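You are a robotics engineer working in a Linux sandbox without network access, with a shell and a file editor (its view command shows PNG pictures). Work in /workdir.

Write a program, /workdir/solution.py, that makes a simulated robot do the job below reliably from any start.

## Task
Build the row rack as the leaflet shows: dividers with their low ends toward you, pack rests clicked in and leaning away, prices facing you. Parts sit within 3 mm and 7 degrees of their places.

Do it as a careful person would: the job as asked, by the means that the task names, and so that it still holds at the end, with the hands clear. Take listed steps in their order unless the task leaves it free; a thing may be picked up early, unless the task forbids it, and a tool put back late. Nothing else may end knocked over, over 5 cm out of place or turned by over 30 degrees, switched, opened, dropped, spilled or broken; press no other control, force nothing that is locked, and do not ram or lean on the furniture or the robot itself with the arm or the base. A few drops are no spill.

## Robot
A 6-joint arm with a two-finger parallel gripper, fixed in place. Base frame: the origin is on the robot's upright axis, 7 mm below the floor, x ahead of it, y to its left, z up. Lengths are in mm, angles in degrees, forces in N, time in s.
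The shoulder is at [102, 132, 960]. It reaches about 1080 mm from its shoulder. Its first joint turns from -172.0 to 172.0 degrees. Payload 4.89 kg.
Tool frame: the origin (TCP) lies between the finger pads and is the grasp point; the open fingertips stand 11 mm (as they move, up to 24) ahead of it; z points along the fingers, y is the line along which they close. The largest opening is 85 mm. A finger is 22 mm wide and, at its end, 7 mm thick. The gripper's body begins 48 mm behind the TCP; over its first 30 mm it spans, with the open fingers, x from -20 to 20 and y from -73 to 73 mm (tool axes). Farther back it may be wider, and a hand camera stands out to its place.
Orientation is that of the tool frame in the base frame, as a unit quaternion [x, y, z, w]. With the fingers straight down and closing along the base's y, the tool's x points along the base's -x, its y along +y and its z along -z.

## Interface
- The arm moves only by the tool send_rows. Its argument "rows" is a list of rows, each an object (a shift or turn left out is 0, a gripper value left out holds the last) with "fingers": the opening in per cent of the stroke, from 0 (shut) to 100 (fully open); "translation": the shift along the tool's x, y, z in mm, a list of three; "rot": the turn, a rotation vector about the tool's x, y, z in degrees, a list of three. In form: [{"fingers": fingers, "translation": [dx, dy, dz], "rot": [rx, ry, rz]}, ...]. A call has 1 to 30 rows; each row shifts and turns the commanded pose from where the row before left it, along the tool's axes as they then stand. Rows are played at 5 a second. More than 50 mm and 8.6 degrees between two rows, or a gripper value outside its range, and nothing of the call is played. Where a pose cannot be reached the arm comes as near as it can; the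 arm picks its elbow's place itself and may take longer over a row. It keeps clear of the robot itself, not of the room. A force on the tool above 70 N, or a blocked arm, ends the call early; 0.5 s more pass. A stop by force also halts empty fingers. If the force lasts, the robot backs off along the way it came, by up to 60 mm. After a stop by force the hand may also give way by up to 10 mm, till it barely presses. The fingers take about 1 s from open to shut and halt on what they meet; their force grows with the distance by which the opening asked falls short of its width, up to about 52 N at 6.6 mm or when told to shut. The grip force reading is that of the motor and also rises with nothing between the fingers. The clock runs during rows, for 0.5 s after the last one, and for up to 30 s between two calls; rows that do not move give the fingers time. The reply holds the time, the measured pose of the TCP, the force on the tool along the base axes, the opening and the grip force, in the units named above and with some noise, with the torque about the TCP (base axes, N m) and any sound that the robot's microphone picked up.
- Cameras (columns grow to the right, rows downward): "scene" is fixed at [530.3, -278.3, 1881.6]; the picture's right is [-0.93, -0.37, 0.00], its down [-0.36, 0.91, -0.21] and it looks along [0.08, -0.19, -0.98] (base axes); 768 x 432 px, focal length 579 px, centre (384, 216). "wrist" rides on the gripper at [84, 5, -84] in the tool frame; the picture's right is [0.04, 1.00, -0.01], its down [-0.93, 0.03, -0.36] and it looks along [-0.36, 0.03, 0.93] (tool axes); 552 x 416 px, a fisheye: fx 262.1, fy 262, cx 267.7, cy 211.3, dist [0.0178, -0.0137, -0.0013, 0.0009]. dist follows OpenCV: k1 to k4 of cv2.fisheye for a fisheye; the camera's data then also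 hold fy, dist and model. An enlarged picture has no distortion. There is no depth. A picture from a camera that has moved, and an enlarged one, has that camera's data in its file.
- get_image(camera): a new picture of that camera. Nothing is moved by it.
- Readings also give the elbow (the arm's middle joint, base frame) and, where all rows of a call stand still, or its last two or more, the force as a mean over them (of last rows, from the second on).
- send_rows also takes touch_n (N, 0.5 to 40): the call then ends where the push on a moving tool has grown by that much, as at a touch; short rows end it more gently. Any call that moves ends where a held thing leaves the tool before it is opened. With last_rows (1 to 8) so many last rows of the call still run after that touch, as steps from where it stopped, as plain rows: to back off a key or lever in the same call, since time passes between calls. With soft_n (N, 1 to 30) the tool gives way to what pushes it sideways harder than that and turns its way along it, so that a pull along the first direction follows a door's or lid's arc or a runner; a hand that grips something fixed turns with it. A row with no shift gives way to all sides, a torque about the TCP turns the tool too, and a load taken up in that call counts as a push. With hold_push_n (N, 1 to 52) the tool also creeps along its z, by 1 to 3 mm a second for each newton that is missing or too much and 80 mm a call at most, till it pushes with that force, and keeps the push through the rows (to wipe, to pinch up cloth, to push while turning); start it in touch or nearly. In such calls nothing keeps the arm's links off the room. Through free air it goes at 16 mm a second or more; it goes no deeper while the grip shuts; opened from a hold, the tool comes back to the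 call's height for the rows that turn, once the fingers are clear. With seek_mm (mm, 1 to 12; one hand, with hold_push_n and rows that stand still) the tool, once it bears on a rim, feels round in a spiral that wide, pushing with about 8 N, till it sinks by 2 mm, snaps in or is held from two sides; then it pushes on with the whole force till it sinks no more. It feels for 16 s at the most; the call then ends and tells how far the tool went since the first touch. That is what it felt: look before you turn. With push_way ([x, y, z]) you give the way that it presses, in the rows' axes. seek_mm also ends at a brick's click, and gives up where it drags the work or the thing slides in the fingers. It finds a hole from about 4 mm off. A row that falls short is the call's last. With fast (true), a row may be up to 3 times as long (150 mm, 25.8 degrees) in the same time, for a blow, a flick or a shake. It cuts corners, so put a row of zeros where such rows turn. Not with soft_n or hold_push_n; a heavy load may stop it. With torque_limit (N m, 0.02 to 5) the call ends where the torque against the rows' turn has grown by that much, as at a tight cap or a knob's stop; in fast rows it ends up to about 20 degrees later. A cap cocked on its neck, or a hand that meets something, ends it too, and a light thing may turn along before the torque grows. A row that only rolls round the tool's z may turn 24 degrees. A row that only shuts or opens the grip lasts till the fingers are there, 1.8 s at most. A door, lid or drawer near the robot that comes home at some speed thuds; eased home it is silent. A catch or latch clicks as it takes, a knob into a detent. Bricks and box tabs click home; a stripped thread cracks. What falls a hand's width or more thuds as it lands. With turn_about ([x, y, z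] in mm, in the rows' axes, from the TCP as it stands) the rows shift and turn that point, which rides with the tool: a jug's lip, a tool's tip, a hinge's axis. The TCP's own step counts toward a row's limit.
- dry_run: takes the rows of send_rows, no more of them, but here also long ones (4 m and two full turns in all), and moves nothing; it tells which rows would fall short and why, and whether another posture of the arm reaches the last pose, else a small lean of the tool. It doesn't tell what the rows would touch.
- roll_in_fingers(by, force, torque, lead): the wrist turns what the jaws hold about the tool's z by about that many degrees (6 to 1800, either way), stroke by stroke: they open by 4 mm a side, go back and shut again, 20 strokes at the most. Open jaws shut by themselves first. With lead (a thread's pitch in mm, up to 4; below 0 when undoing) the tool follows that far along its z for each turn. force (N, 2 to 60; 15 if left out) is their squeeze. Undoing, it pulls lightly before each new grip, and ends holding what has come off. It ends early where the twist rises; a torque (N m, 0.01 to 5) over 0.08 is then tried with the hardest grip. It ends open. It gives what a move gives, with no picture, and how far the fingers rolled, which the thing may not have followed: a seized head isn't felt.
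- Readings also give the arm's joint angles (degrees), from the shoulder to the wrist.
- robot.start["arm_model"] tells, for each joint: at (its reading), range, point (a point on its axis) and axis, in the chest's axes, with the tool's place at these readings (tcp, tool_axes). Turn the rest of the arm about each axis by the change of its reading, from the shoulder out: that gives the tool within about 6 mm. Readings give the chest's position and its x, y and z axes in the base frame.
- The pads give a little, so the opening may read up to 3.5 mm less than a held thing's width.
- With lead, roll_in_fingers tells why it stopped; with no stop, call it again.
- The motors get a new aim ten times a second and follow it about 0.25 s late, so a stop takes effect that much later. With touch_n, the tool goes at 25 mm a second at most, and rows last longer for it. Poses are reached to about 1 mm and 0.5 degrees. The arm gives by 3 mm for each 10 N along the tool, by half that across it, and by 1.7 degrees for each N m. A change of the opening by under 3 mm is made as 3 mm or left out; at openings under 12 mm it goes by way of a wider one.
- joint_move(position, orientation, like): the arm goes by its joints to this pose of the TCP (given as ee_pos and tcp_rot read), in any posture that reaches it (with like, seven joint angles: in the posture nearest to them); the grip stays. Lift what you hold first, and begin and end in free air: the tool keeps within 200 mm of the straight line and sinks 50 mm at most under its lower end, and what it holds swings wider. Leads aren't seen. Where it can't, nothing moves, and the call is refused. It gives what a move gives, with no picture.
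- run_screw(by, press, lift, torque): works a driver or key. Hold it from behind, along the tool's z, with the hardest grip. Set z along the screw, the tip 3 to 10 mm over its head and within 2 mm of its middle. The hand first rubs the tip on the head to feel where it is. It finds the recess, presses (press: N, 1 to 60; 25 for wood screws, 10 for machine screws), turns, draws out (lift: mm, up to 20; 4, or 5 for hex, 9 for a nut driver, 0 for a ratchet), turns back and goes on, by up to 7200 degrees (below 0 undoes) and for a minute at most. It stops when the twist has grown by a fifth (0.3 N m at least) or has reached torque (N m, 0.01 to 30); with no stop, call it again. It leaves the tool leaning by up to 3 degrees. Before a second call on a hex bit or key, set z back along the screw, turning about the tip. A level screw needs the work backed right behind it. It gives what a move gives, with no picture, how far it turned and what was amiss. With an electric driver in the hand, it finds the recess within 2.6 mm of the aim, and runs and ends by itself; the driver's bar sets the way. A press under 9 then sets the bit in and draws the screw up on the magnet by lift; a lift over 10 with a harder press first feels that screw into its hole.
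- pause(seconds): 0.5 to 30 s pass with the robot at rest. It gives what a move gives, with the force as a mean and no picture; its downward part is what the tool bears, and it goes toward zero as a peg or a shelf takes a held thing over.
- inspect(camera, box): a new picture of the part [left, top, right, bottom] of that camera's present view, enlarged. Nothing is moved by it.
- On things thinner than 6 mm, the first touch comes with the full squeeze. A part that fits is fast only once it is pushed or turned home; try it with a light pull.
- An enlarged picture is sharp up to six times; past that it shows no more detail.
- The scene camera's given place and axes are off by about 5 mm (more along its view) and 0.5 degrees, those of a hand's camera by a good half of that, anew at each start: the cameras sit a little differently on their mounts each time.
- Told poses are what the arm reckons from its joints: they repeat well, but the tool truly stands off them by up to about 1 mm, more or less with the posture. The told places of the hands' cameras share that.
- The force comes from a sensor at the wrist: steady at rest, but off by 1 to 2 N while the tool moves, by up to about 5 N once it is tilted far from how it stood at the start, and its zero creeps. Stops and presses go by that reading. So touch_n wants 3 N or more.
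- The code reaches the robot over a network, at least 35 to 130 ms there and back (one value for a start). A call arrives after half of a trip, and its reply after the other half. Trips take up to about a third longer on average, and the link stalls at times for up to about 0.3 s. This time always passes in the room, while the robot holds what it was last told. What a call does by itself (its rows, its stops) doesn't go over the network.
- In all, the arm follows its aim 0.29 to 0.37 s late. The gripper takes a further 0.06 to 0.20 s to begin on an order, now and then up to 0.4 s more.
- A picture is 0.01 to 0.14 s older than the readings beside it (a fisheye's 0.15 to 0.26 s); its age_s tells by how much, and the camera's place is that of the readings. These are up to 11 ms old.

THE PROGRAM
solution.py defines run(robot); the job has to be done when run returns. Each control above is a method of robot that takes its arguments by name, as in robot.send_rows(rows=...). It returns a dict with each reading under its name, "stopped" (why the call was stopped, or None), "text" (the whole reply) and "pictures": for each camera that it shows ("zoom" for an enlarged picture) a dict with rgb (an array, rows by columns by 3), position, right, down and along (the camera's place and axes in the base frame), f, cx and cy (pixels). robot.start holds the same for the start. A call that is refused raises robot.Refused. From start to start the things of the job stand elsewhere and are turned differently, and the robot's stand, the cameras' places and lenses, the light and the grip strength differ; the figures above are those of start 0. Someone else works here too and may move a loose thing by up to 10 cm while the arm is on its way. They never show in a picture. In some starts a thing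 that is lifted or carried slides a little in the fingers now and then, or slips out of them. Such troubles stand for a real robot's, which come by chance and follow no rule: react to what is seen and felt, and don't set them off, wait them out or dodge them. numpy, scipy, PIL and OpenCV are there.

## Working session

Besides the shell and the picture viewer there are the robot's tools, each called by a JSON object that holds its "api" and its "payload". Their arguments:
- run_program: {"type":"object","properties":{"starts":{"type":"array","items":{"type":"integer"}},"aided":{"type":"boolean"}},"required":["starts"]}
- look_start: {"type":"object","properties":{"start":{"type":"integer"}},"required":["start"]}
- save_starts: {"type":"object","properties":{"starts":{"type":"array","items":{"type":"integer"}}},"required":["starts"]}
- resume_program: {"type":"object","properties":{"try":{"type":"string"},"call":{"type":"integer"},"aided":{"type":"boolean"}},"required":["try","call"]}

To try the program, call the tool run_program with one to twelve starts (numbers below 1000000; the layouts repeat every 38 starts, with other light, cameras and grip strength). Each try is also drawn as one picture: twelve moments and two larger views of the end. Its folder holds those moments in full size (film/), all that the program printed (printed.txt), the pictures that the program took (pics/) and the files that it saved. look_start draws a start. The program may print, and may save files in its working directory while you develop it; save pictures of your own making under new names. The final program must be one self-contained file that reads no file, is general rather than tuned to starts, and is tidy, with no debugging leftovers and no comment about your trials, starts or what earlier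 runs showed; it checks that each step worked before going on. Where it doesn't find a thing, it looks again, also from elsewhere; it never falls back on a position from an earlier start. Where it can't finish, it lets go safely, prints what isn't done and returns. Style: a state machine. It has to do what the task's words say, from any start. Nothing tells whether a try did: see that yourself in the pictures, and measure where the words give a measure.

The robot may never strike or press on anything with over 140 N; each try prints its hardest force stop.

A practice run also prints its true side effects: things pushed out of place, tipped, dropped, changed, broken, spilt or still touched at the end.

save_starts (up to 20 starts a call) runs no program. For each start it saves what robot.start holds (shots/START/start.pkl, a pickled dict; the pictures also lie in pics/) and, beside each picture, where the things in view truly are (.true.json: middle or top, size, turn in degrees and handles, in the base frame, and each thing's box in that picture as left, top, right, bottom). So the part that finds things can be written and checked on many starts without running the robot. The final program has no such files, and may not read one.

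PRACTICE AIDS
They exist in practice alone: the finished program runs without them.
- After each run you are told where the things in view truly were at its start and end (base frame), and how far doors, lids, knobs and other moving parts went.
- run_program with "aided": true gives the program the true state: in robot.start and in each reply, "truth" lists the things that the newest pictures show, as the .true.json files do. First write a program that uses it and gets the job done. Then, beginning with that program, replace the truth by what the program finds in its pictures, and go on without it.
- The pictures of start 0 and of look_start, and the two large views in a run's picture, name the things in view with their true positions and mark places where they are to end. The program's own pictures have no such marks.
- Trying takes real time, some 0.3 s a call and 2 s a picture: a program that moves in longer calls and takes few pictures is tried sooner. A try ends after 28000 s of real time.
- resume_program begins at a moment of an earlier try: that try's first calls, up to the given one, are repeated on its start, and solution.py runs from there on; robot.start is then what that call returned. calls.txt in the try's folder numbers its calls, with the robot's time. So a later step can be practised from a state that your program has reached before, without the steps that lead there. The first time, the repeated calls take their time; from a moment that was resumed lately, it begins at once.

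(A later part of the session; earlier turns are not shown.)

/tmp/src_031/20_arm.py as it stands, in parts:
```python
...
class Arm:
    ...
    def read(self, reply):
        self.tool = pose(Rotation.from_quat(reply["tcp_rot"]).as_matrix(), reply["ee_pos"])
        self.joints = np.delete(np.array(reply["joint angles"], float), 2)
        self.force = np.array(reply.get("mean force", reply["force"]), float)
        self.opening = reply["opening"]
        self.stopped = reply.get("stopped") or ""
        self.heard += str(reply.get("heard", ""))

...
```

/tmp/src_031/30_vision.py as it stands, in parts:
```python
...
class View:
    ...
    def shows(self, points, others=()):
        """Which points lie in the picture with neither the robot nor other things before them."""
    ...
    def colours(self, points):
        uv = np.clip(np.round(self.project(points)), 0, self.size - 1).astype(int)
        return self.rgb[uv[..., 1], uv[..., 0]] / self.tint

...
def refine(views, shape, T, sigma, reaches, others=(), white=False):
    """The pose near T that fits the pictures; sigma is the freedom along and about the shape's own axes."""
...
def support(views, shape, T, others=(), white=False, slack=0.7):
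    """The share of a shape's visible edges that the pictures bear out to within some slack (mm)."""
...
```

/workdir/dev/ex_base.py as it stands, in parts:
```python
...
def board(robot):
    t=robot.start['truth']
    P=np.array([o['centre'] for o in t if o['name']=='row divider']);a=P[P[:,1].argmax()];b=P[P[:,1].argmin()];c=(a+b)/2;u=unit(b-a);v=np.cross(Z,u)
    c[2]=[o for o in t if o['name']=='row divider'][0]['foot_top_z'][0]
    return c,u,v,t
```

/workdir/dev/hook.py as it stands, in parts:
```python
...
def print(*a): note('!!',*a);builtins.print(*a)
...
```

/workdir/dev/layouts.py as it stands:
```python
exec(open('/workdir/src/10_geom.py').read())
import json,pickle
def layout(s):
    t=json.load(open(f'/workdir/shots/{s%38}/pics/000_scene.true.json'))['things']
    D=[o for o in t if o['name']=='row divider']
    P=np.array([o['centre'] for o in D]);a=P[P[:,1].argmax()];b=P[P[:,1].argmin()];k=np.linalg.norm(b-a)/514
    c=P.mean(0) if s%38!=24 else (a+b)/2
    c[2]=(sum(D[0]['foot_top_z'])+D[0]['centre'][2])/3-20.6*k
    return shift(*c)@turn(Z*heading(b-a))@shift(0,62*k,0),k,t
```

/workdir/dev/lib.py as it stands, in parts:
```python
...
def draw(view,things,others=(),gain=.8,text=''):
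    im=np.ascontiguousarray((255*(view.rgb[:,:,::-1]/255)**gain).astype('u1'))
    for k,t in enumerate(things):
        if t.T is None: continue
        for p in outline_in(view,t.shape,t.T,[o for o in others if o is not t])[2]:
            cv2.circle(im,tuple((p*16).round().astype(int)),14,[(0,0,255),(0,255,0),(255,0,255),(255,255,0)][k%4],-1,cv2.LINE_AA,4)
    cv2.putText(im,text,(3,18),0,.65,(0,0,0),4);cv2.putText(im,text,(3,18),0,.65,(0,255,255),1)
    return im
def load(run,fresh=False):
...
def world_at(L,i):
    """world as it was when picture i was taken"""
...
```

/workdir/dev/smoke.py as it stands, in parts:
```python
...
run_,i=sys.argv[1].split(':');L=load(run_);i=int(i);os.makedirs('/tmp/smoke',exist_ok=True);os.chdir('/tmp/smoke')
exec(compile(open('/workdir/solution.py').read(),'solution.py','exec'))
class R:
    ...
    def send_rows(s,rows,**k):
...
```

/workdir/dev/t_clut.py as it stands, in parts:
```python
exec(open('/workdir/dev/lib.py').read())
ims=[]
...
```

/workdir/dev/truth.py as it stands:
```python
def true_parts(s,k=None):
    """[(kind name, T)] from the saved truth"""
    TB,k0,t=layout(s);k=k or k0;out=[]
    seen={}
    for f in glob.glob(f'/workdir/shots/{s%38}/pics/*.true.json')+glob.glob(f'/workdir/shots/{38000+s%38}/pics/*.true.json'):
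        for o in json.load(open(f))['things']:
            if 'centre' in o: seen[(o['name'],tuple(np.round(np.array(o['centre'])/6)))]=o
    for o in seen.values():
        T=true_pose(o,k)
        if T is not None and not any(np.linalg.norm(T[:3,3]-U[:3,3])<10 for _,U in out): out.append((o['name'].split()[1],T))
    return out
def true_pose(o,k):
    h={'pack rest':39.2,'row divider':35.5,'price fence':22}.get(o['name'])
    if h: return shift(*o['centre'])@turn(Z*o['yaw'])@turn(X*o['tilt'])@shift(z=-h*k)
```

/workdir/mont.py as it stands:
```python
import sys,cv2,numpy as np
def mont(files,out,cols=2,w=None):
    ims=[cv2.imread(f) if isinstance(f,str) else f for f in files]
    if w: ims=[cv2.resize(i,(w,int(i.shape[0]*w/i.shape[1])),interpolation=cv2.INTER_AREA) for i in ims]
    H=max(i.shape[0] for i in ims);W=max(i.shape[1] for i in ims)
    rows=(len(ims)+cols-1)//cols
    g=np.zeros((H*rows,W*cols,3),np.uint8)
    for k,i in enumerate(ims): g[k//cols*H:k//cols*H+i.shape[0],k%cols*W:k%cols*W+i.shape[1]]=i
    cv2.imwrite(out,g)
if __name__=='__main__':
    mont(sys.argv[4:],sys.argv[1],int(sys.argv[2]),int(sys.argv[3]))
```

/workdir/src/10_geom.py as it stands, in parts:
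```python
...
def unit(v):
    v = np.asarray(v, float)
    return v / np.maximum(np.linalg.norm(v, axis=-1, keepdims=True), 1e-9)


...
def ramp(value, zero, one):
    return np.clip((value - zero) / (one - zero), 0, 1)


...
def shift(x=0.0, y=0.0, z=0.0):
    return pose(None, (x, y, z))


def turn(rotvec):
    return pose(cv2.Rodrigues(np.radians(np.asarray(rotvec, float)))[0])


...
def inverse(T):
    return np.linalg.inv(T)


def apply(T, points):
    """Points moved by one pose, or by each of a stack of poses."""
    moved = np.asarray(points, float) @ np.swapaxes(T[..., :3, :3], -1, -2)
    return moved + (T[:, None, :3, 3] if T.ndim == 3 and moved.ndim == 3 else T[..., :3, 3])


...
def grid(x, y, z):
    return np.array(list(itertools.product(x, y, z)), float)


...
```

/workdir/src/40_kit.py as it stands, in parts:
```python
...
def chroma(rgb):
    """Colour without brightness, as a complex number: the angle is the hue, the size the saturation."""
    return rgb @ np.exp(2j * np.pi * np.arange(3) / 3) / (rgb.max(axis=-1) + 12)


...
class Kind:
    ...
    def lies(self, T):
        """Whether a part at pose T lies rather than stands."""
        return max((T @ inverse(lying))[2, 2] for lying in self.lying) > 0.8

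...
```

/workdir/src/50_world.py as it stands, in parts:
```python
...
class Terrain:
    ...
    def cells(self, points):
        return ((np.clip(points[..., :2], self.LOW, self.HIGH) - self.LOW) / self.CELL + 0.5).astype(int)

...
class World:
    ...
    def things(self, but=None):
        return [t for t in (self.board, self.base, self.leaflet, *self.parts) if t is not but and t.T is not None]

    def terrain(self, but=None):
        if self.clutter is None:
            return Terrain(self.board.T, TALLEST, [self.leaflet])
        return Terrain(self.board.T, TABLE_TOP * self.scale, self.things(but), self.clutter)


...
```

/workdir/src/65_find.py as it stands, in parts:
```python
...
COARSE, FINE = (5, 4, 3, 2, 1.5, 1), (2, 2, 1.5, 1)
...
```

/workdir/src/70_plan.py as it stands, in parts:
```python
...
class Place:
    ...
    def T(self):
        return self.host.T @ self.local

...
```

View /tmp/m.png

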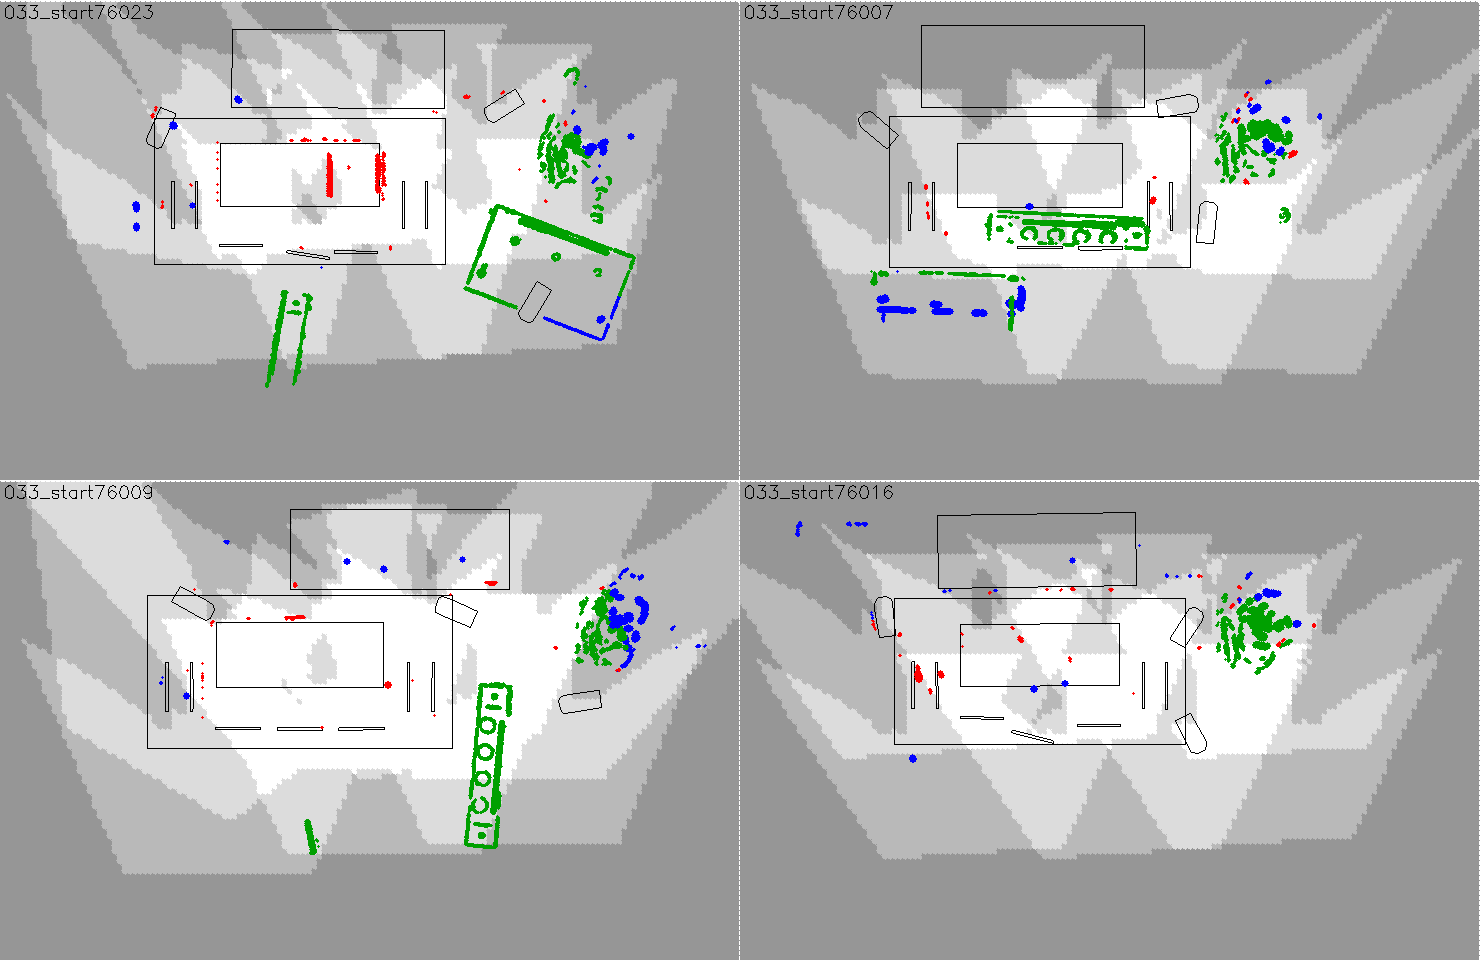

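```bash
cd /workdir && cat > dev/tr.sh <<'EOF'
# tr.sh run from to [all] : trace between two robot times
awk -v a=$2 -v b=$3 '$1>=a && $1<=b' /workdir/runs/$1*/trace.txt | grep -vE "^ *[0-9.]+ [A-Z]+ [0-9]* real" | (if [ -z "$4" ]; then grep -vE '#|host|still|off place'; else cat; fi) | sed -E 's/np.float64//g; s/array//g; s/vs guess.*//; s/ +/ /g; s/stopped in row/st/' | cut -c1-130
EOF
sh dev/tr.sh 033_start76000 0 9999 | grep -E 'DROP|drag|!!|plan .* w 4[0-9]' | head -32 | cut -c1-100
```

```text
 284.0 DROP at [177.8 -80. 104.5 109.6 -20. -14.6] 13 25
 285.2 !! PUT: dropped on purpose
 344.5 drag (10, ([ 107.3, -100.9, 41.5]), ([ 72.3, -95.9, 40.9]), (6.0)) 140.8s
 860.9 DROP at [-61.1 -91.6 40.4 0.1 -0.2 -74.6] 15 27
 862.2 !! PUT: dropped on purpose
 927.0 !! PLAN: there is no way to take the fence home
 935.3 drag (5, ([ -45.9, -109. , 25.8]), ([ -30.9, -114. , 26.4]), (-0.0)) 16.7s
 972.0 drag (8, ([ -31.8, -105.6, 24.2]), ([ -31.8, -140.6, 26.2]), (-0.0)) 19.3s
1061.3 !! JUDGE: it can't be seen which face of the fence has the price
1069.8 drag (5, ([ -32.2, -115.6, 26.8]), ([ -32.2, -135.6, 26.2]), (-0.0)) 33.4s
1100.7 drag (5, ([ -31.8, -116.7, 26.8]), ([ -31.8, -136.7, 26.2]), (-0.0)) 35.5s
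1133.0 drag (5, ([ -31.8, -120.2, 28.3]), ([ -31.8, -140.2, 26.2]), (-0.0)) 32.9s
1164.3 plan 7 grip 400 w 43 cost 80 tilt 48 -> stop [ -22. -141. 29.] tilt 42 6.5s
1283.1 DROP at [ 81.9 -106. 43.9 -0.7 -1.1 -120.2] 10 30
1284.4 !! PUT: dropped on purpose
1344.1 drag (19, ([ 75. , -97.6, 11.6]), ([145. , -92.6, 11.6]), (-18.0)) 21.0s
1382.2 drag (5, ([141.6, -92. , 11.6]), ([146.6, -92. , 11.6]), (-18.0)) 18.0s
1414.8 drag (61, ([144.1, -92.3, 11.6]), ([-145.9, -92.3, 11.6]), (-12.0)) 13.2s
1476.2 drag None 18.5s
1476.2 !! PLAN: there is no way to take the fence home
1496.9 drag None 21.5s
1496.9 !! PLAN: there is no way to take the fence home
1563.0 drag (54, ([-115. , -89.8, 11.6]), ([145. , -94.8, 11.6]), (-0.0)) 20.1s
1616.4 drag (5, ([127.5, -94.3, 11.6]), ([147.5, -94.3, 11.6]), (-0.0)) 23.9s
1649.8 plan 57 grip 477 w 43 cost 80 tilt 48 -> stop [ 22. -141. 29.] tilt 42 4.9s
1667.5 !! TAKE: the fingers met something on the way to the part
1675.9 plan 97 grip 477 w 43 cost 80 tilt 48 -> stop [ 22. -141. 29.] tilt 42 7.2s
1675.9 drag None 14.4s
1707.2 !! TAKE: the fingers did not close on the part
1715.2 plan 135 grip 477 w 43 cost 80 tilt 48 -> stop [ 22. -141. 29.] tilt 42 8.0s
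1715.2 drag (59, ([145.3, -94. , 11.6]), ([-144.7, -94. , 11.6]), (-0.0)) 22.7s
1777.6 drag (6, ([-128. , -87.8, 11.6]), ([-148. , -92.8, 11.6]), (-0.0)) 17.3s
```

```bash
cd /workdir && sh dev/tr.sh 033_start76000 935 1165 | grep -E 'match|drag' | grep -vE 'match 0.[0-6]' | cut -c1-90 | head -14;  sh dev/tr.sh 033_start76000 1640 1708 a; python dev/why.py 033_start76000:$(sh dev/tr.sh 033_start76000 1100 1101 | grep -oP 'match \S+ \[\K\d+' | head -1) 033_start76000:$(sh dev/tr.sh 033_start76000 1649 1650 | grep -oP 'match \S+ \[\K\d+' | head -1) 2>&1 | tail -1
```

```text
 935.3 match 0.70 [163, 164, 165] [-32.5 -97.2 -26.6 -34.2 -60.8 127.6] 
 935.3 drag (5, ([ -45.9, -109. , 25.8]), ([ -30.9, -114. , 26.4]), (-0.0)) 16.7s
 972.0 match 0.88 [166, 167, 168] [-17. -89.9 -9.8 -44. -89.5 116.6] 
 972.0 drag (8, ([ -31.8, -105.6, 24.2]), ([ -31.8, -140.6, 26.2]), (-0.0)) 19.3s
1025.6 match 0.85 [172, 175, 178] [ -45.2 -131.1 0.6 -102.6 31. -34.9] 
1025.6 match 0.89 [172, 175, 178] [ -17.3 -100. -10.1 68.7 -32.7 -28.5] 
1025.6 match 0.89 [172, 175, 178] [ -17.2 -100.4 -9.9 -43. -85.1 120.6] 
1061.3 match 0.84 [181, 182, 183] [ -17.7 -100. -8.6 68.6 -34.6 -28.1] 
1069.8 match 0.87 [184, 185, 186] [ -17.5 -100. -8.8 -44. -87.7 118.9] 
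1069.8 drag (5, ([ -32.2, -115.6, 26.8]), ([ -32.2, -135.6, 26.2]), (-0.0)) 33.4s
1100.7 match 0.83 [187, 188, 189] [ -17.2 -101.1 -8.7 -44.4 -88.2 118.8] 
1100.7 drag (5, ([ -31.8, -116.7, 26.8]), ([ -31.8, -136.7, 26.2]), (-0.0)) 35.5s
1133.0 match 0.82 [190, 191, 192] [ -17. -104.7 -8.2 -45. -87. 119.5] 
1133.0 drag (5, ([ -31.8, -120.2, 28.3]), ([ -31.8, -140.2, 26.2]), (-0.0)) 32.9s
1649.8 match 0.96 [251, 252, 253] [ 146.1 -115.9 -15.4 -0.5 126.3 127.9] 
1649.8 price 24.0
1649.8 plan 57 grip 477 w 43 cost 80 tilt 48 -> stop [ 22. -141. 29.] tilt 42 4.9s
1659.8 still True 254 0.95
1663.0 #991 14 {'touch_n': 6} [ 0.6 -0.5 3. ] F [-0.4 -5. -0.7] o 55.1 st 12: the force on the tool c 
1664.3 #992 3 [ 0.3 -0.6 4.1] F [ 1.5 -3.9 -0.6] o 55.1 
1665.4 #993 1 [-0.2 0.1 3.9] F [ 3.7 -5.4 -1.4] o 67.2 
1667.5 #994 7 [ 0.4 0. 44. ] F [ 1.2 -4.1 -0.8] o 67.2 
1667.5 !! TAKE: the fingers met something on the way to the part
1675.9 match 0.94 [255, 256, 257] [ 146.2 -115.9 -15.3 -0.6 126.5 127.8] 
1675.9 price 27.0
1675.9 plan 97 grip 477 w 43 cost 80 tilt 48 -> stop [ 22. -141. 29.] tilt 42 7.2s
1675.9 drag None 14.4s
1697.8 still True 258 0.95
1701.0 #1007 14 {'touch_n': 6} [ 1.7 -0.3 1.5] F [ 0.5 -5.1 0.2] o 55.1 st 13: the force on the tool c 
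1702.3 #1008 3 [0.9 0.3 2.6] F [ 1.5 -4.5 -0.8] o 55.1 
1703.8 #1009 1 [1.5 0.4 3.6] F [ 1. -4.4 0.8] o 31.3 
1705.1 #1010 1 [1.4 0.4 3.6] F [ 1.2 -4.2 -0.3] o 43.2 
1707.2 #1011 7 [ 0.9 -0.1 42.5] F [ 1.2 -3.9 -0.6] o 43.2 
1707.2 !! TAKE: the fingers did not close on the part
NameError: name 'plan_take' is not defined
```

```bash
cd /workdir && sed -i 's/try: print(.  .,plan_take(arm,w,p)\[1:\])/try: print("  ",plan_hop(arm,w,p)[::2])/' dev/why.py; sh dev/tr.sh 033_start76000 1101 1126 a;  sh dev/tr.sh 033_start76000 1564 1610 a; cat dev/ex7.py | grep -n -i -B1 -A3 'hold_push' | head -20; for s in 20 23 27 36 09; do echo == $s; sh dev/tr.sh 033_start760$s 0 9999 | grep -B3 'no way to take the [df]' | grep -E 'match|drag' | head -2; done
```

```text
1120.6 #710 14 {'touch_n': 4} F [ 1.3 -1.6 1.6] o 15.7 st 13: the force on the tool c 
1582.9 #959 14 {'touch_n': 4} F [ 0.8 -2.3 1.8] o 15.7 st 12: the force on the tool c 
31-            M=shift(*c+w.board.T[:3,:3]@d)@turn(Z*yaw)@shift(*-c)
32:            arm.follow([blend(arm.aim,M@arm.aim,t) for t in np.linspace(0,1,9)],hold_push_n=force)
33-            arm.nudge(40*Z);arm.settle_aim();find(M@T);note('OFF',six(inverse(M@T)@part.T))
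34-        for swing in (0,20,35,50):
35-            tool=flat_tool(swing,28,-1.2)
== 20
 785.5 match 0.77 [131, 134, 137] [ -93.8 -158.3 -65.8 32.6 -35.4 -164.8] 
 822.9 match 0.95 [140, 141, 142] [-139.2 -134.5 -15.4 4.7 -106.9 -140.4] 
== 23
 893.6 match 0.52 [153, 156, 159] [460.8 -85.4 -8.4 -24.2 -99.6 -7.1] 
 927.4 match 0.76 [162, 163, 164] [110. -19.4 -11.9 43.7 80.5 91.4] 
== 27
 853.6 match 0.84 [134, 137, 140] [142.1 169.9 15.8 -0.5 70.8 159.3] 
 853.6 match 0.79 [134, 137, 140] [153.1 203. 83.4 4.4 -23.2 -80.4] 
== 36
1579.8 match 0.90 [264, 265, 266] [ -81.3 -75.9 -16.5 -11.4 119.1 -122.5] 
1579.8 drag None 22.3s
== 09
 803.9 match 0.61 [137, 138, 139] [-105.3 61.7 -1.4 0.3 123.1 -129.9] 
 816.0 match 0.66 [140, 141, 142] [-103.9 62.6 -9.2 85.5 -1.6 2.8] 
```

```bash
cd /workdir && for s in 20 23 27 36 09; do echo -n "033_start760$s:"; sh dev/tr.sh 033_start760$s 0 9999 | awk '/match/{m=$0} /no way to take the [df]/{print m}' | tail -1 | grep -oP 'match \S+ \[\K\d+' ; done > /tmp/cases; cat /tmp/cases | tr '\n' ' '; cat > dev/cases.py <<'EOF'
exec(open('/workdir/dev/lib.py').read())
ims=[]
for a in sys.argv[1:]:
    run,i=a.split(':');i=int(i);L=load(run);w,p=world_at(L,i);k=w.parts.index(p);w=world_at(L,i+3)[0];p=w.parts[k];t=w.terrain();B=inverse(w.board.T)
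    print(a,p.kind.name,'centre',apply(B@p.T,p.kind.centre).round(),'normal',(B@p.T)[:3,1])
    ims.append(cv2.resize(draw(L['view'](i),[p],gain=.7,text=a),(330,330)))
    h=t.levels[0];c=t.cells(apply(t.into,p.middle));h=np.pad(h,100,mode='edge')[c[0]:c[0]+200,c[1]:c[1]+200]
    ims.append(cv2.resize(cv2.applyColorMap(np.clip((h.T[::-1]+30)*4,0,255).astype('u1'),cv2.COLORMAP_TURBO),(330,330),interpolation=0))
mont(ims,'/tmp/m.png',4)
EOF
python dev/cases.py $(cat /tmp/cases) 033_start76023:162
```

```text
033_start76020:302 033_start76023:168 033_start76027:455 033_start76036:287 033_start76009:415 033_start76020:302 divider centre [-171.  174.   26.] normal [ 0.   -0.88  0.48]
033_start76023:168 divider centre [133.   1.  -5.] normal [-0.11  0.    0.99]
033_start76027:455 divider centre [148. 198.  32.] normal [ 0.   -0.71  0.71]
033_start76036:287 fence centre [-141.  -92.  -15.] normal [ 0. -0. -1.]
033_start76009:415 divider centre [-82.   7.  -7.] normal [ 0.   -0.09  1.  ]
033_start76023:162 divider centre [133.  -1.  -4.] normal [-0.22 -0.    0.98]
```

View /tmp/m.png

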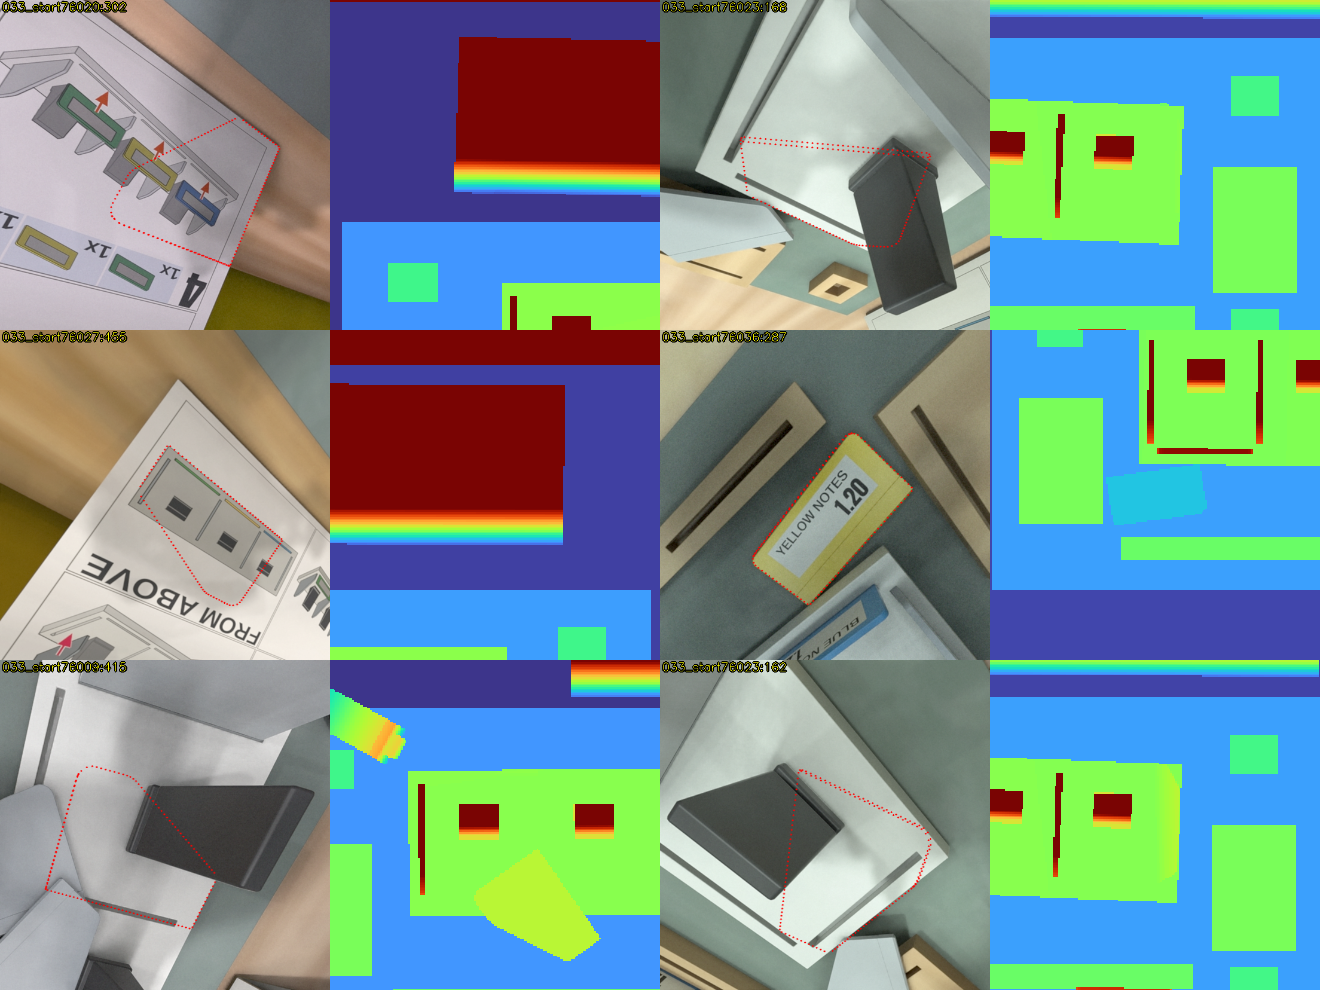

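```bash
cd /workdir && grep -n -A16 '^def support' src/30_vision.py; grep -n -A12 '^def outline_in' src/30_vision.py; sed -n '709,712p' runs/033_start76000/calls.txt; python - <<'EOF'
import pickle,numpy as np
L=pickle.load(open('/workdir/runs/033_start76000/log.pkl','rb'))
open('/workdir/dev/ex8.py','w').write('''import numpy as np
from scipy.spatial.transform import Rotation
BD=np.array(%r)
np.set_printoptions(suppress=True,precision=1)
def run(robot):
    R=Rotation.from_quat(robot.start['tcp_rot']).as_matrix();I=np.linalg.inv(BD)
    def go(d,n,**k):
        r=robot.send_rows(rows=[{'translation':(R.T@BD[:3,:3]@np.array(d)/n).tolist()}]*n+[{'translation':[0,0,0]}]*2,**k)
        print(d,(I@np.r_[r['ee_pos'],1])[:3],np.array(r.get('mean force',r['force']))@BD[:3,:3],(r['stopped'] or '')[:18]);return r
    def see():
        r=robot.get_image(camera='wrist');print([(I@np.r_[t['middle'],1])[:3] for t in r['truth'] if 'fence' in t['name']][-2:])
    go((0,0,0),2);see()
    go((0,0,-48),12,touch_n=4)
    go((0,-20,0),8,hold_push_n=7);see()
    go((0,-10,0),4,hold_push_n=7);see()
    go((0,0,40),4);see()
''' % L['log'][187]['world'][1].round(4).tolist())
EOF
cp dev/ex8.py solution.py
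```

```text
213:def support(views, shape, T, others=(), white=False, slack=0.7):
214-    """The share of a shape's visible edges that the pictures bear out to within some slack (mm)."""
215-    found, expected = 0.0, 5.0
216-    for view in views:
217-        chosen, weights, uv, normals = outline_in(view, shape, T, others)
218-        if len(chosen):
219-            pixels = max(1.0, slack * view.magnification(apply(T, shape.points[chosen].mean(axis=0))))
220-            offsets, strength = view.edges_near(uv, normals, 3 * pixels, shape.on_top[chosen] & white)
221-            found += weights @ (ramp(np.abs(offsets), 1.6 * pixels, 0.8 * pixels) * ramp(strength, 0.15, 0.45))
222-            expected += weights.sum()
223-    return found / expected
224-
225-
226-def clearest(views, point, count):
227-    """The views that show a point's surroundings largest."""
228-    around = point + grid((-20, 20), (-20, 20), [0])
229-    worth = [view.shows(around).mean() * view.magnification(point) for view in views]
155:def outline_in(view, shape, T, others, camera=None):
156-    """The edge points of a shape that a view shows: their numbers, weights, pixels and outward normals."""
157-    weights = shape.salience(apply(inverse(T), view.eye))
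158-    points = apply(T, shape.points)
159-    chosen = np.flatnonzero(weights)
160-    chosen = chosen[view.shows(points[chosen], others)]
161-    uv, along, out = (view.project(points[chosen] + d[chosen] @ T[:3, :3].T, camera)
162-                      for d in (0 * points, shape.tangents, (shape.side_a + shape.side_b) * (1, 1, 0)))
163-    normals = unit(along - uv)[:, ::-1] * (1, -1)
164-    return chosen, weights[chosen], uv, normals * np.where(dot(normals, out - uv) < 0, -1, 1)[:, None]
165-
166-
167-def fit(views, shape, model, sigma, reaches, others=(), white=False):
709 1117.5 s send_rows
710 1120.6 s send_rows
711 1123.9 s send_rows
712 1125.8 s send_rows
```

{"api": "resume_program", "payload": {"try": "033_start76000", "call": 709, "aided": true}}

```text
start 76000: the program crashed; ended at 1119 s after 2 calls; force stops 0; side effects: none; picture: runs/034_start76000/film.png
truly, at the start (base frame, mm): row divider middle [820.0, -406.0, 793.0], turned 123.0 degrees; row divider middle [781.0, -432.0, 793.0], turned 123.0 degrees; row divider middle [435.0, -659.0, 793.0], turned 123.0 degrees; row divider middle [396.0, -685.0, 793.0], turned 123.0 degrees; price fence middle [566.0, -453.0, 777.0], turned 43.0 degrees; price fence middle [466.0, -543.0, 780.0], turned 33.0 degrees; price fence middle [662.0, -414.0, 780.0], turned 33.0 degrees; pack rest middle [973.0, -484.0, 754.0], turned 90.0 degrees; pack rest middle [477.0, -850.0, 759.0], turned 20.0 degrees; pack rest middle [346.0, -770.0, 754.0], turned 134.0 degrees; row rack parts board middle [624.0, -569.0, 759.0], turned -147.0 degrees
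truly, at the end (base frame, mm): row divider middle [769.0, -518.0, 797.0], turned -57.0 degrees; row divider middle [686.0, -573.0, 797.0], turned -57.0 degrees; row divider middle [520.0, -681.0, 797.0], turned -57.0 degrees; row divider middle [602.0, -628.0, 797.0], turned -57.0 degrees; price fence middle [604.0, -482.0, 768.0], turned 173.0 degrees; price fence middle [662.0, -414.0, 780.0], turned 33.0 degrees; pack rest middle [569.0, -667.0, 801.0], turned -147.0 degrees; pack rest middle [736.0, -558.0, 801.0], turned -147.0 degrees; pack rest middle [652.0, -612.0, 801.0], turned -147.0 degrees; row rack parts board middle [624.0, -569.0, 759.0], turned -147.0 degrees; row rack base middle [642.0, -597.0, 764.0], turned -147.0 degrees; row rack leaflet middle [749.0, -797.0, 873.0], turned -147.0 degrees
(0, 0, 0) [ -32.2 -116.5   66.9] [-0.5  1.7  0.7] 
Traceback (most recent call last):
  File "solution.py", line 12, in run
    go((0,0,0),2);see()
                  ~~~^^
  File "solution.py", line 11, in see
    r=robot.get_image(camera='wrist');print([(I@np.r_[t['middle'],1])[:3] for t in r['truth'] if 'fence' in t['name']][-2:])
                                                      ~^^^^^^^^^^
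KeyError: 'middle'
```

```bash
cd /workdir && python -c "
import json,glob;d=json.load(open(glob.glob('shots/0/pics/*.true.json')[0]));print(str(d)[:260])"; python - <<'EOF'
s=open('/workdir/dev/ex8.py').read()
s=s.replace("t['middle']","[v for k,v in t.items() if 'mid' in k or 'cent' in k or 'pos' in k][0]").replace("t['name']","str(t)")
open('/workdir/dev/ex8.py','w').write(s);open('/workdir/solution.py','w').write(s)
EOF
```

```text
{'time_s': 0.0, 'things': [{'name': 'row divider', 'centre': [820.0, -406.0, 793.0], 'size': [94.0, 4.0, 71.0], 'yaw': 123.0, 'tilt': 0, 'foot_top_z': [758.0, 829.0], 'box': [70, 275, 100, 304]}, {'name': 'row divider', 'centre': [781.0, -432.0, 793.0], 'size'
```

{"api": "resume_program", "payload": {"try": "033_start76000", "call": 709, "aided": true}}

```text
start 76000: the program ran to its end; ended at 1130 s after 9 calls; force stops 0; side effects: none; picture: runs/035_start76000/film.png
truly, at the start (base frame, mm): row divider middle [820.0, -406.0, 793.0], turned 123.0 degrees; row divider middle [781.0, -432.0, 793.0], turned 123.0 degrees; row divider middle [435.0, -659.0, 793.0], turned 123.0 degrees; row divider middle [396.0, -685.0, 793.0], turned 123.0 degrees; price fence middle [566.0, -453.0, 777.0], turned 43.0 degrees; price fence middle [466.0, -543.0, 780.0], turned 33.0 degrees; price fence middle [662.0, -414.0, 780.0], turned 33.0 degrees; pack rest middle [973.0, -484.0, 754.0], turned 90.0 degrees; pack rest middle [477.0, -850.0, 759.0], turned 20.0 degrees; pack rest middle [346.0, -770.0, 754.0], turned 134.0 degrees; row rack parts board middle [624.0, -569.0, 759.0], turned -147.0 degrees
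truly, at the end (base frame, mm): row divider middle [769.0, -518.0, 797.0], turned -57.0 degrees; row divider middle [686.0, -573.0, 797.0], turned -57.0 degrees; row divider middle [520.0, -681.0, 797.0], turned -57.0 degrees; row divider middle [601.0, -628.0, 797.0], turned -57.0 degrees; price fence middle [600.0, -474.0, 770.0], turned 173.0 degrees; price fence middle [466.0, -543.0, 780.0], turned 33.0 degrees; price fence middle [662.0, -414.0, 780.0], turned 33.0 degrees; pack rest middle [569.0, -667.0, 801.0], turned -147.0 degrees; pack rest middle [735.0, -558.0, 801.0], turned -147.0 degrees; pack rest middle [652.0, -612.0, 801.0], turned -147.0 degrees; row rack parts board middle [623.0, -569.0, 759.0], turned -147.0 degrees; row rack base middle [642.0, -597.0, 764.0], turned -147.0 degrees; row rack leaflet middle [749.0, -797.0, 873.0], turned -147.0 degrees
(0, 0, 0) [ -32.2 -116.5   66.9] [-0.5  1.7  0.7] 
[array([ 117.2, -141.6,    8. ]), array([-117.4, -141.8,    8. ])]
(0, 0, -48) [ -31.6 -116.4   25.5] [-0.2  2.2  1. ] stopped in row 13:
(0, -20, 0) [ -31.5 -135.9   24.9] [0.5 5.5 8.4] 
[array([ 117.2, -141.6,    8. ]), array([-117.4, -141.8,    8. ])]
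(0, -10, 0) [ -31.6 -145.9   25.6] [-0.1  2.6  7.1] 
[array([ 117.2, -141.6,    8. ]), array([-117.4, -141.8,    8. ])]
(0, 0, 40) [ -31.8 -146.7   62.5] [-0.5  1.5  0.4] 
[array([ 117.2, -141.6,    8. ]), array([-117.4, -141.8,    8. ])]
```

```bash
cd /workdir && ls runs/033_start76023/film | tail -4; python - <<'EOF'
import cv2,glob
im=cv2.imread('/workdir/runs/033_start76023/film.png');print(im.shape);h=im.shape[0]
cv2.imwrite('/tmp/m.png',im[int(h*.52):])
EOF
```

```text
08_862s.png
09_1077s.png
10_1258s.png
11_1442s.png
(1000, 1280, 3)
```

View /tmp/m.png

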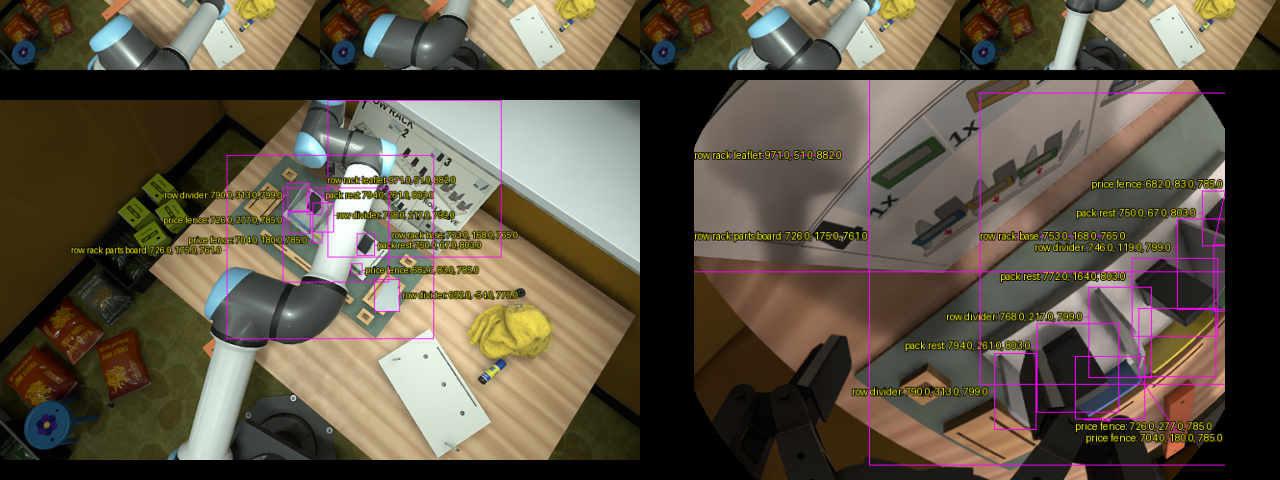

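```bash
cd /workdir && for s in 16 36; do echo == $s; sh dev/tr.sh 033_start760$s 0 9999 a | awk '/match/{m=$0} /plan /{p=$0} /touch_n.: 6/{t=$0} /!! TAKE/{split(m,a," ");sub(/.*\] \[/,"[",m);sub(/->.*/,"",p);sub(/.*6}/,"",t);sub(/ o .*/,"",t);print a[4],m,p,t,$6,$7}' | head -8 | cut -c1-175; done; sh dev/tr.sh 033_start76037 0 9999 | grep -A8 DROP | tail -9 | cut -c1-100
```

```text
== 16
[158, [ 18.1 -278.5 -24.1 79.4 46.7 47.4]   945.3 plan 4 grip 384 w 70 cost 80 tilt 24   [ 0.6 0.6 -3.4] F [-2.6 1.8 4.6] slipped out
[162, [ 12.2 -277.2 -23.7 79.5 48.5 48.8]   970.3 plan 24 grip 380 w 70 cost 80 tilt 40   [-0.1 0. -3.9] F [-4.3 2.5 4.6] slipped out
[355, [ 144.5 -114.5 -16.1 0.4 125.5 127.8]  2584.1 plan 43 grip 477 w 43 cost 80 tilt 48   [1. 0.4 3.3] F [-2.1 -2.2 -1. ] met something
[359, [ 144.1 -113.4 -14.5 0.2 128.5 123.8]  2610.3 plan 96 grip 477 w 43 cost 80 tilt 48   [0.7 0.5 4.1] F [-3.3 -3.8 0.1] met something
[384, [-144.4 -114.5 -13.9 -0.6 128.9 125.4]  2944.3 plan 58 grip 478 w 43 cost 80 tilt 48   [-1.5 0.9 3.1] F [1.8 2.5 1.4] met something
[388, [-144.5 -114.8 -16. -0.1 -125.3 -128.2]  2973.0 plan 97 grip 478 w 43 cost 80 tilt 48   [-0.2 0.7 4.5] F [1.6 2.2 1.7] met something
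[392, [-144.2 -114.9 -16. -0.1 -125.4 -127.7]  3015.2 plan 136 grip 478 w 43 cost 80 tilt 48   [-0. 0.9 5.2] F [2.1 2.8 1.1] met something
[402, [ 144.1 -115.3 -15.3 -0.3 127.8 125.9]  3158.4 plan 134 grip 477 w 43 cost 80 tilt 48   [1.3 0.9 3.5] F [-3. -2.8 -0.6] met something
== 36
[195, [ 66. -265.1 -24.2 29.6 -109.9 -111.5]  1150.8 plan 5 grip 380 w 69 cost 80 tilt 32   [ 0.3 -0.3 -4.8] F [-1.8 0.8 3.8] slipped out
[199, [ 68.3 -266.9 -23.5 31. -110.4 -108.5]  1176.8 plan 28 grip 376 w 69 cost 80 tilt 48   [ 0.4 0.1 -3.9] F [-2.3 0.7 1.8] did not
[203, [ 77. -276.9 -23.6 31.9 -109.6 -107.9]  1204.7 plan 30 grip 380 w 69 cost 80 tilt 32   [-0.2 0.7 -4.3] F [-1.2 0.6 2.3] slipped out
 821.6 DROP at [ 33.2 -74.7 45.2 -0.1 -0.2 -38.4] 19 26
 823.0 !! PUT: dropped on purpose
 830.5 match 0.00 [140, 141, 142] [ 5.2 -60.2 -10.5 -10.4 -3.5 0.3] 
 850.0 match 0.84 [143, 146, 149] [ 90.7 -170.4 -20.7 -65.8 -68.3 65.4] 
 850.0 match 0.84 [143, 146, 149] [ 47.5 -168.9 -19.2 74.6 67.3 70.2] 
 850.0 match 0.84 [143, 146, 149] [ 47.5 -168.9 -19.2 -66.7 73.9 -66.5] 
 850.0 match 0.84 [143, 146, 149] [ 90.7 -170.4 -20.7 70. -67.4 -75. ] 
 850.0 match 0.53 [143, 146, 149] [ 47.7 -162. -5.3 78.5 64.2 74.7] 
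 850.0 match 0.54 [143, 146, 149] [ 90.7 -163.7 -6.8 -62.8 -72.3 60.7] 
```

```bash
cd /workdir && cat > dev/t_up.py <<'EOF'
exec(open('/workdir/dev/lib.py').read())
for run in sys.argv[1:]:
    L=load(run);lg=L['log'];out=[];i=0
    while i<len(lg)-4:
        if all(e['tag']=='locate' and e['part']==lg[i]['part'] for e in lg[i:i+3]) and lg[i]['part']>=7:
            w,_=world_at(L,i+3);p=w.parts[lg[i]['part']];vs=[L['view'](j) for j in range(i,i+3)]
            if p.T is not None:
                o=w.things(p);T=refine(vs,p.shape,p.T,(2,2,2,3,3,3),FINE,o);F=shift(*p.shape.middle)@turn(Y*180)@shift(*-p.shape.middle)
                d=support(vs,p.shape,T,o,slack=.4)-support(vs,p.shape,T@F,o,slack=.4);ev=[]
                for zs in (range(33,37),range(8,12),range(18,27,2)):
                    e=0
                    for v in vs:
                        f=unit(p.middle-v.eye)@T[:3,1];P=apply(T,w.scale*grid(range(-30,31,4),[-np.sign(f)*2],zs));sh=v.shows(P,o)
                        e+=ramp(f,.15,.35)*np.sum(1-2*ramp(np.abs(chroma(v.colours(P[sh]))),.17,.3))/len(P)
                    ev.append(e)
                out.append('%s%+.0f/%+.1f/%+.1f'%('H' if p.home else 'L' if p.kind.lies(T) else '',100*d,ev[0]-ev[1],ev[2]))
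            i+=3
        else: i+=1
    print(run[-2:],*(out if len(out)<14 else out[:5]+out[-9:]),flush=True)
EOF
python dev/t_up.py 033_start76037 033_start76027 033_start76035 033_start76028 > /tmp/o1.txt & python dev/t_up.py 033_start76003 033_start76020 030_start38031 029_start38013 029_start38022 > /tmp/o2.txt; wait; cat /tmp/o1.txt /tmp/o2.txt
```

```text
37 +3/+1.9/+1.8 H+2/+1.0/+1.0 +4/+1.6/+0.8 -0/-1.7/+0.8 H-6/-1.6/+1.6 +2/+1.0/+1.0 H+0/+1.0/+1.0
27 +4/+2.0/+2.0 +2/+0.1/+0.3 +3/+1.7/+1.9 +3/-0.1/+0.1 +1/+1.6/+1.9 L+0/+6.0/+0.7 L+0/+6.0/+0.6 L+0/+6.0/+0.6 L+0/+4.5/-0.6 L-2/+3.5/+3.0 L-1/+6.0/+0.0 L-4/-6.0/+3.0 -1/-3.5/+1.7 H-6/-1.0/+1.0
35 +1/+1.0/+1.0 H+1/+1.1/+1.0 +2/+1.0/+1.0 H+2/+2.5/+2.0 +3/+1.9/+2.0 H+2/+1.9/+2.0
28 +3/+1.0/+1.0 H+2/+1.1/+1.0 +3/+0.9/+0.9 +1/+1.0/+1.0 H+1/+1.2/+1.0 +6/+0.8/+0.9 +2/+1.5/+1.0 H+1/+1.0/+1.0
03 +4/+1.0/+1.0 H+2/+1.1/+0.9 +3/+2.0/+2.0 H+3/+1.1/+0.9 +2/+2.0/+2.0 H+2/+0.8/+0.9
20 +1/+0.8/+0.8 +4/+1.7/+0.9 H+2/+1.8/+1.7 +1/+1.0/+1.0 H+1/+1.0/+1.0 +1/+1.0/+1.0 H+1/+0.8/+1.0
31 +1/+3.5/+1.8 H+1/+0.9/+0.9 +2/+1.9/+1.9 H+1/+1.9/+1.9 +2/+2.0/+1.9 H+2/+0.8/+0.8
13 +2/+2.0/+2.0 H+2/+1.1/+1.0 -1/+2.0/+2.0 H+1/+1.0/+1.0 +2/+2.0/+2.0 H+2/+1.0/+1.0
22 +2/+1.0/+1.0 H+2/+1.8/+1.8 +2/+1.6/+1.6 H+2/+1.9/+1.8 +3/+2.0/+2.0 H-1/+2.0/+2.0
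```

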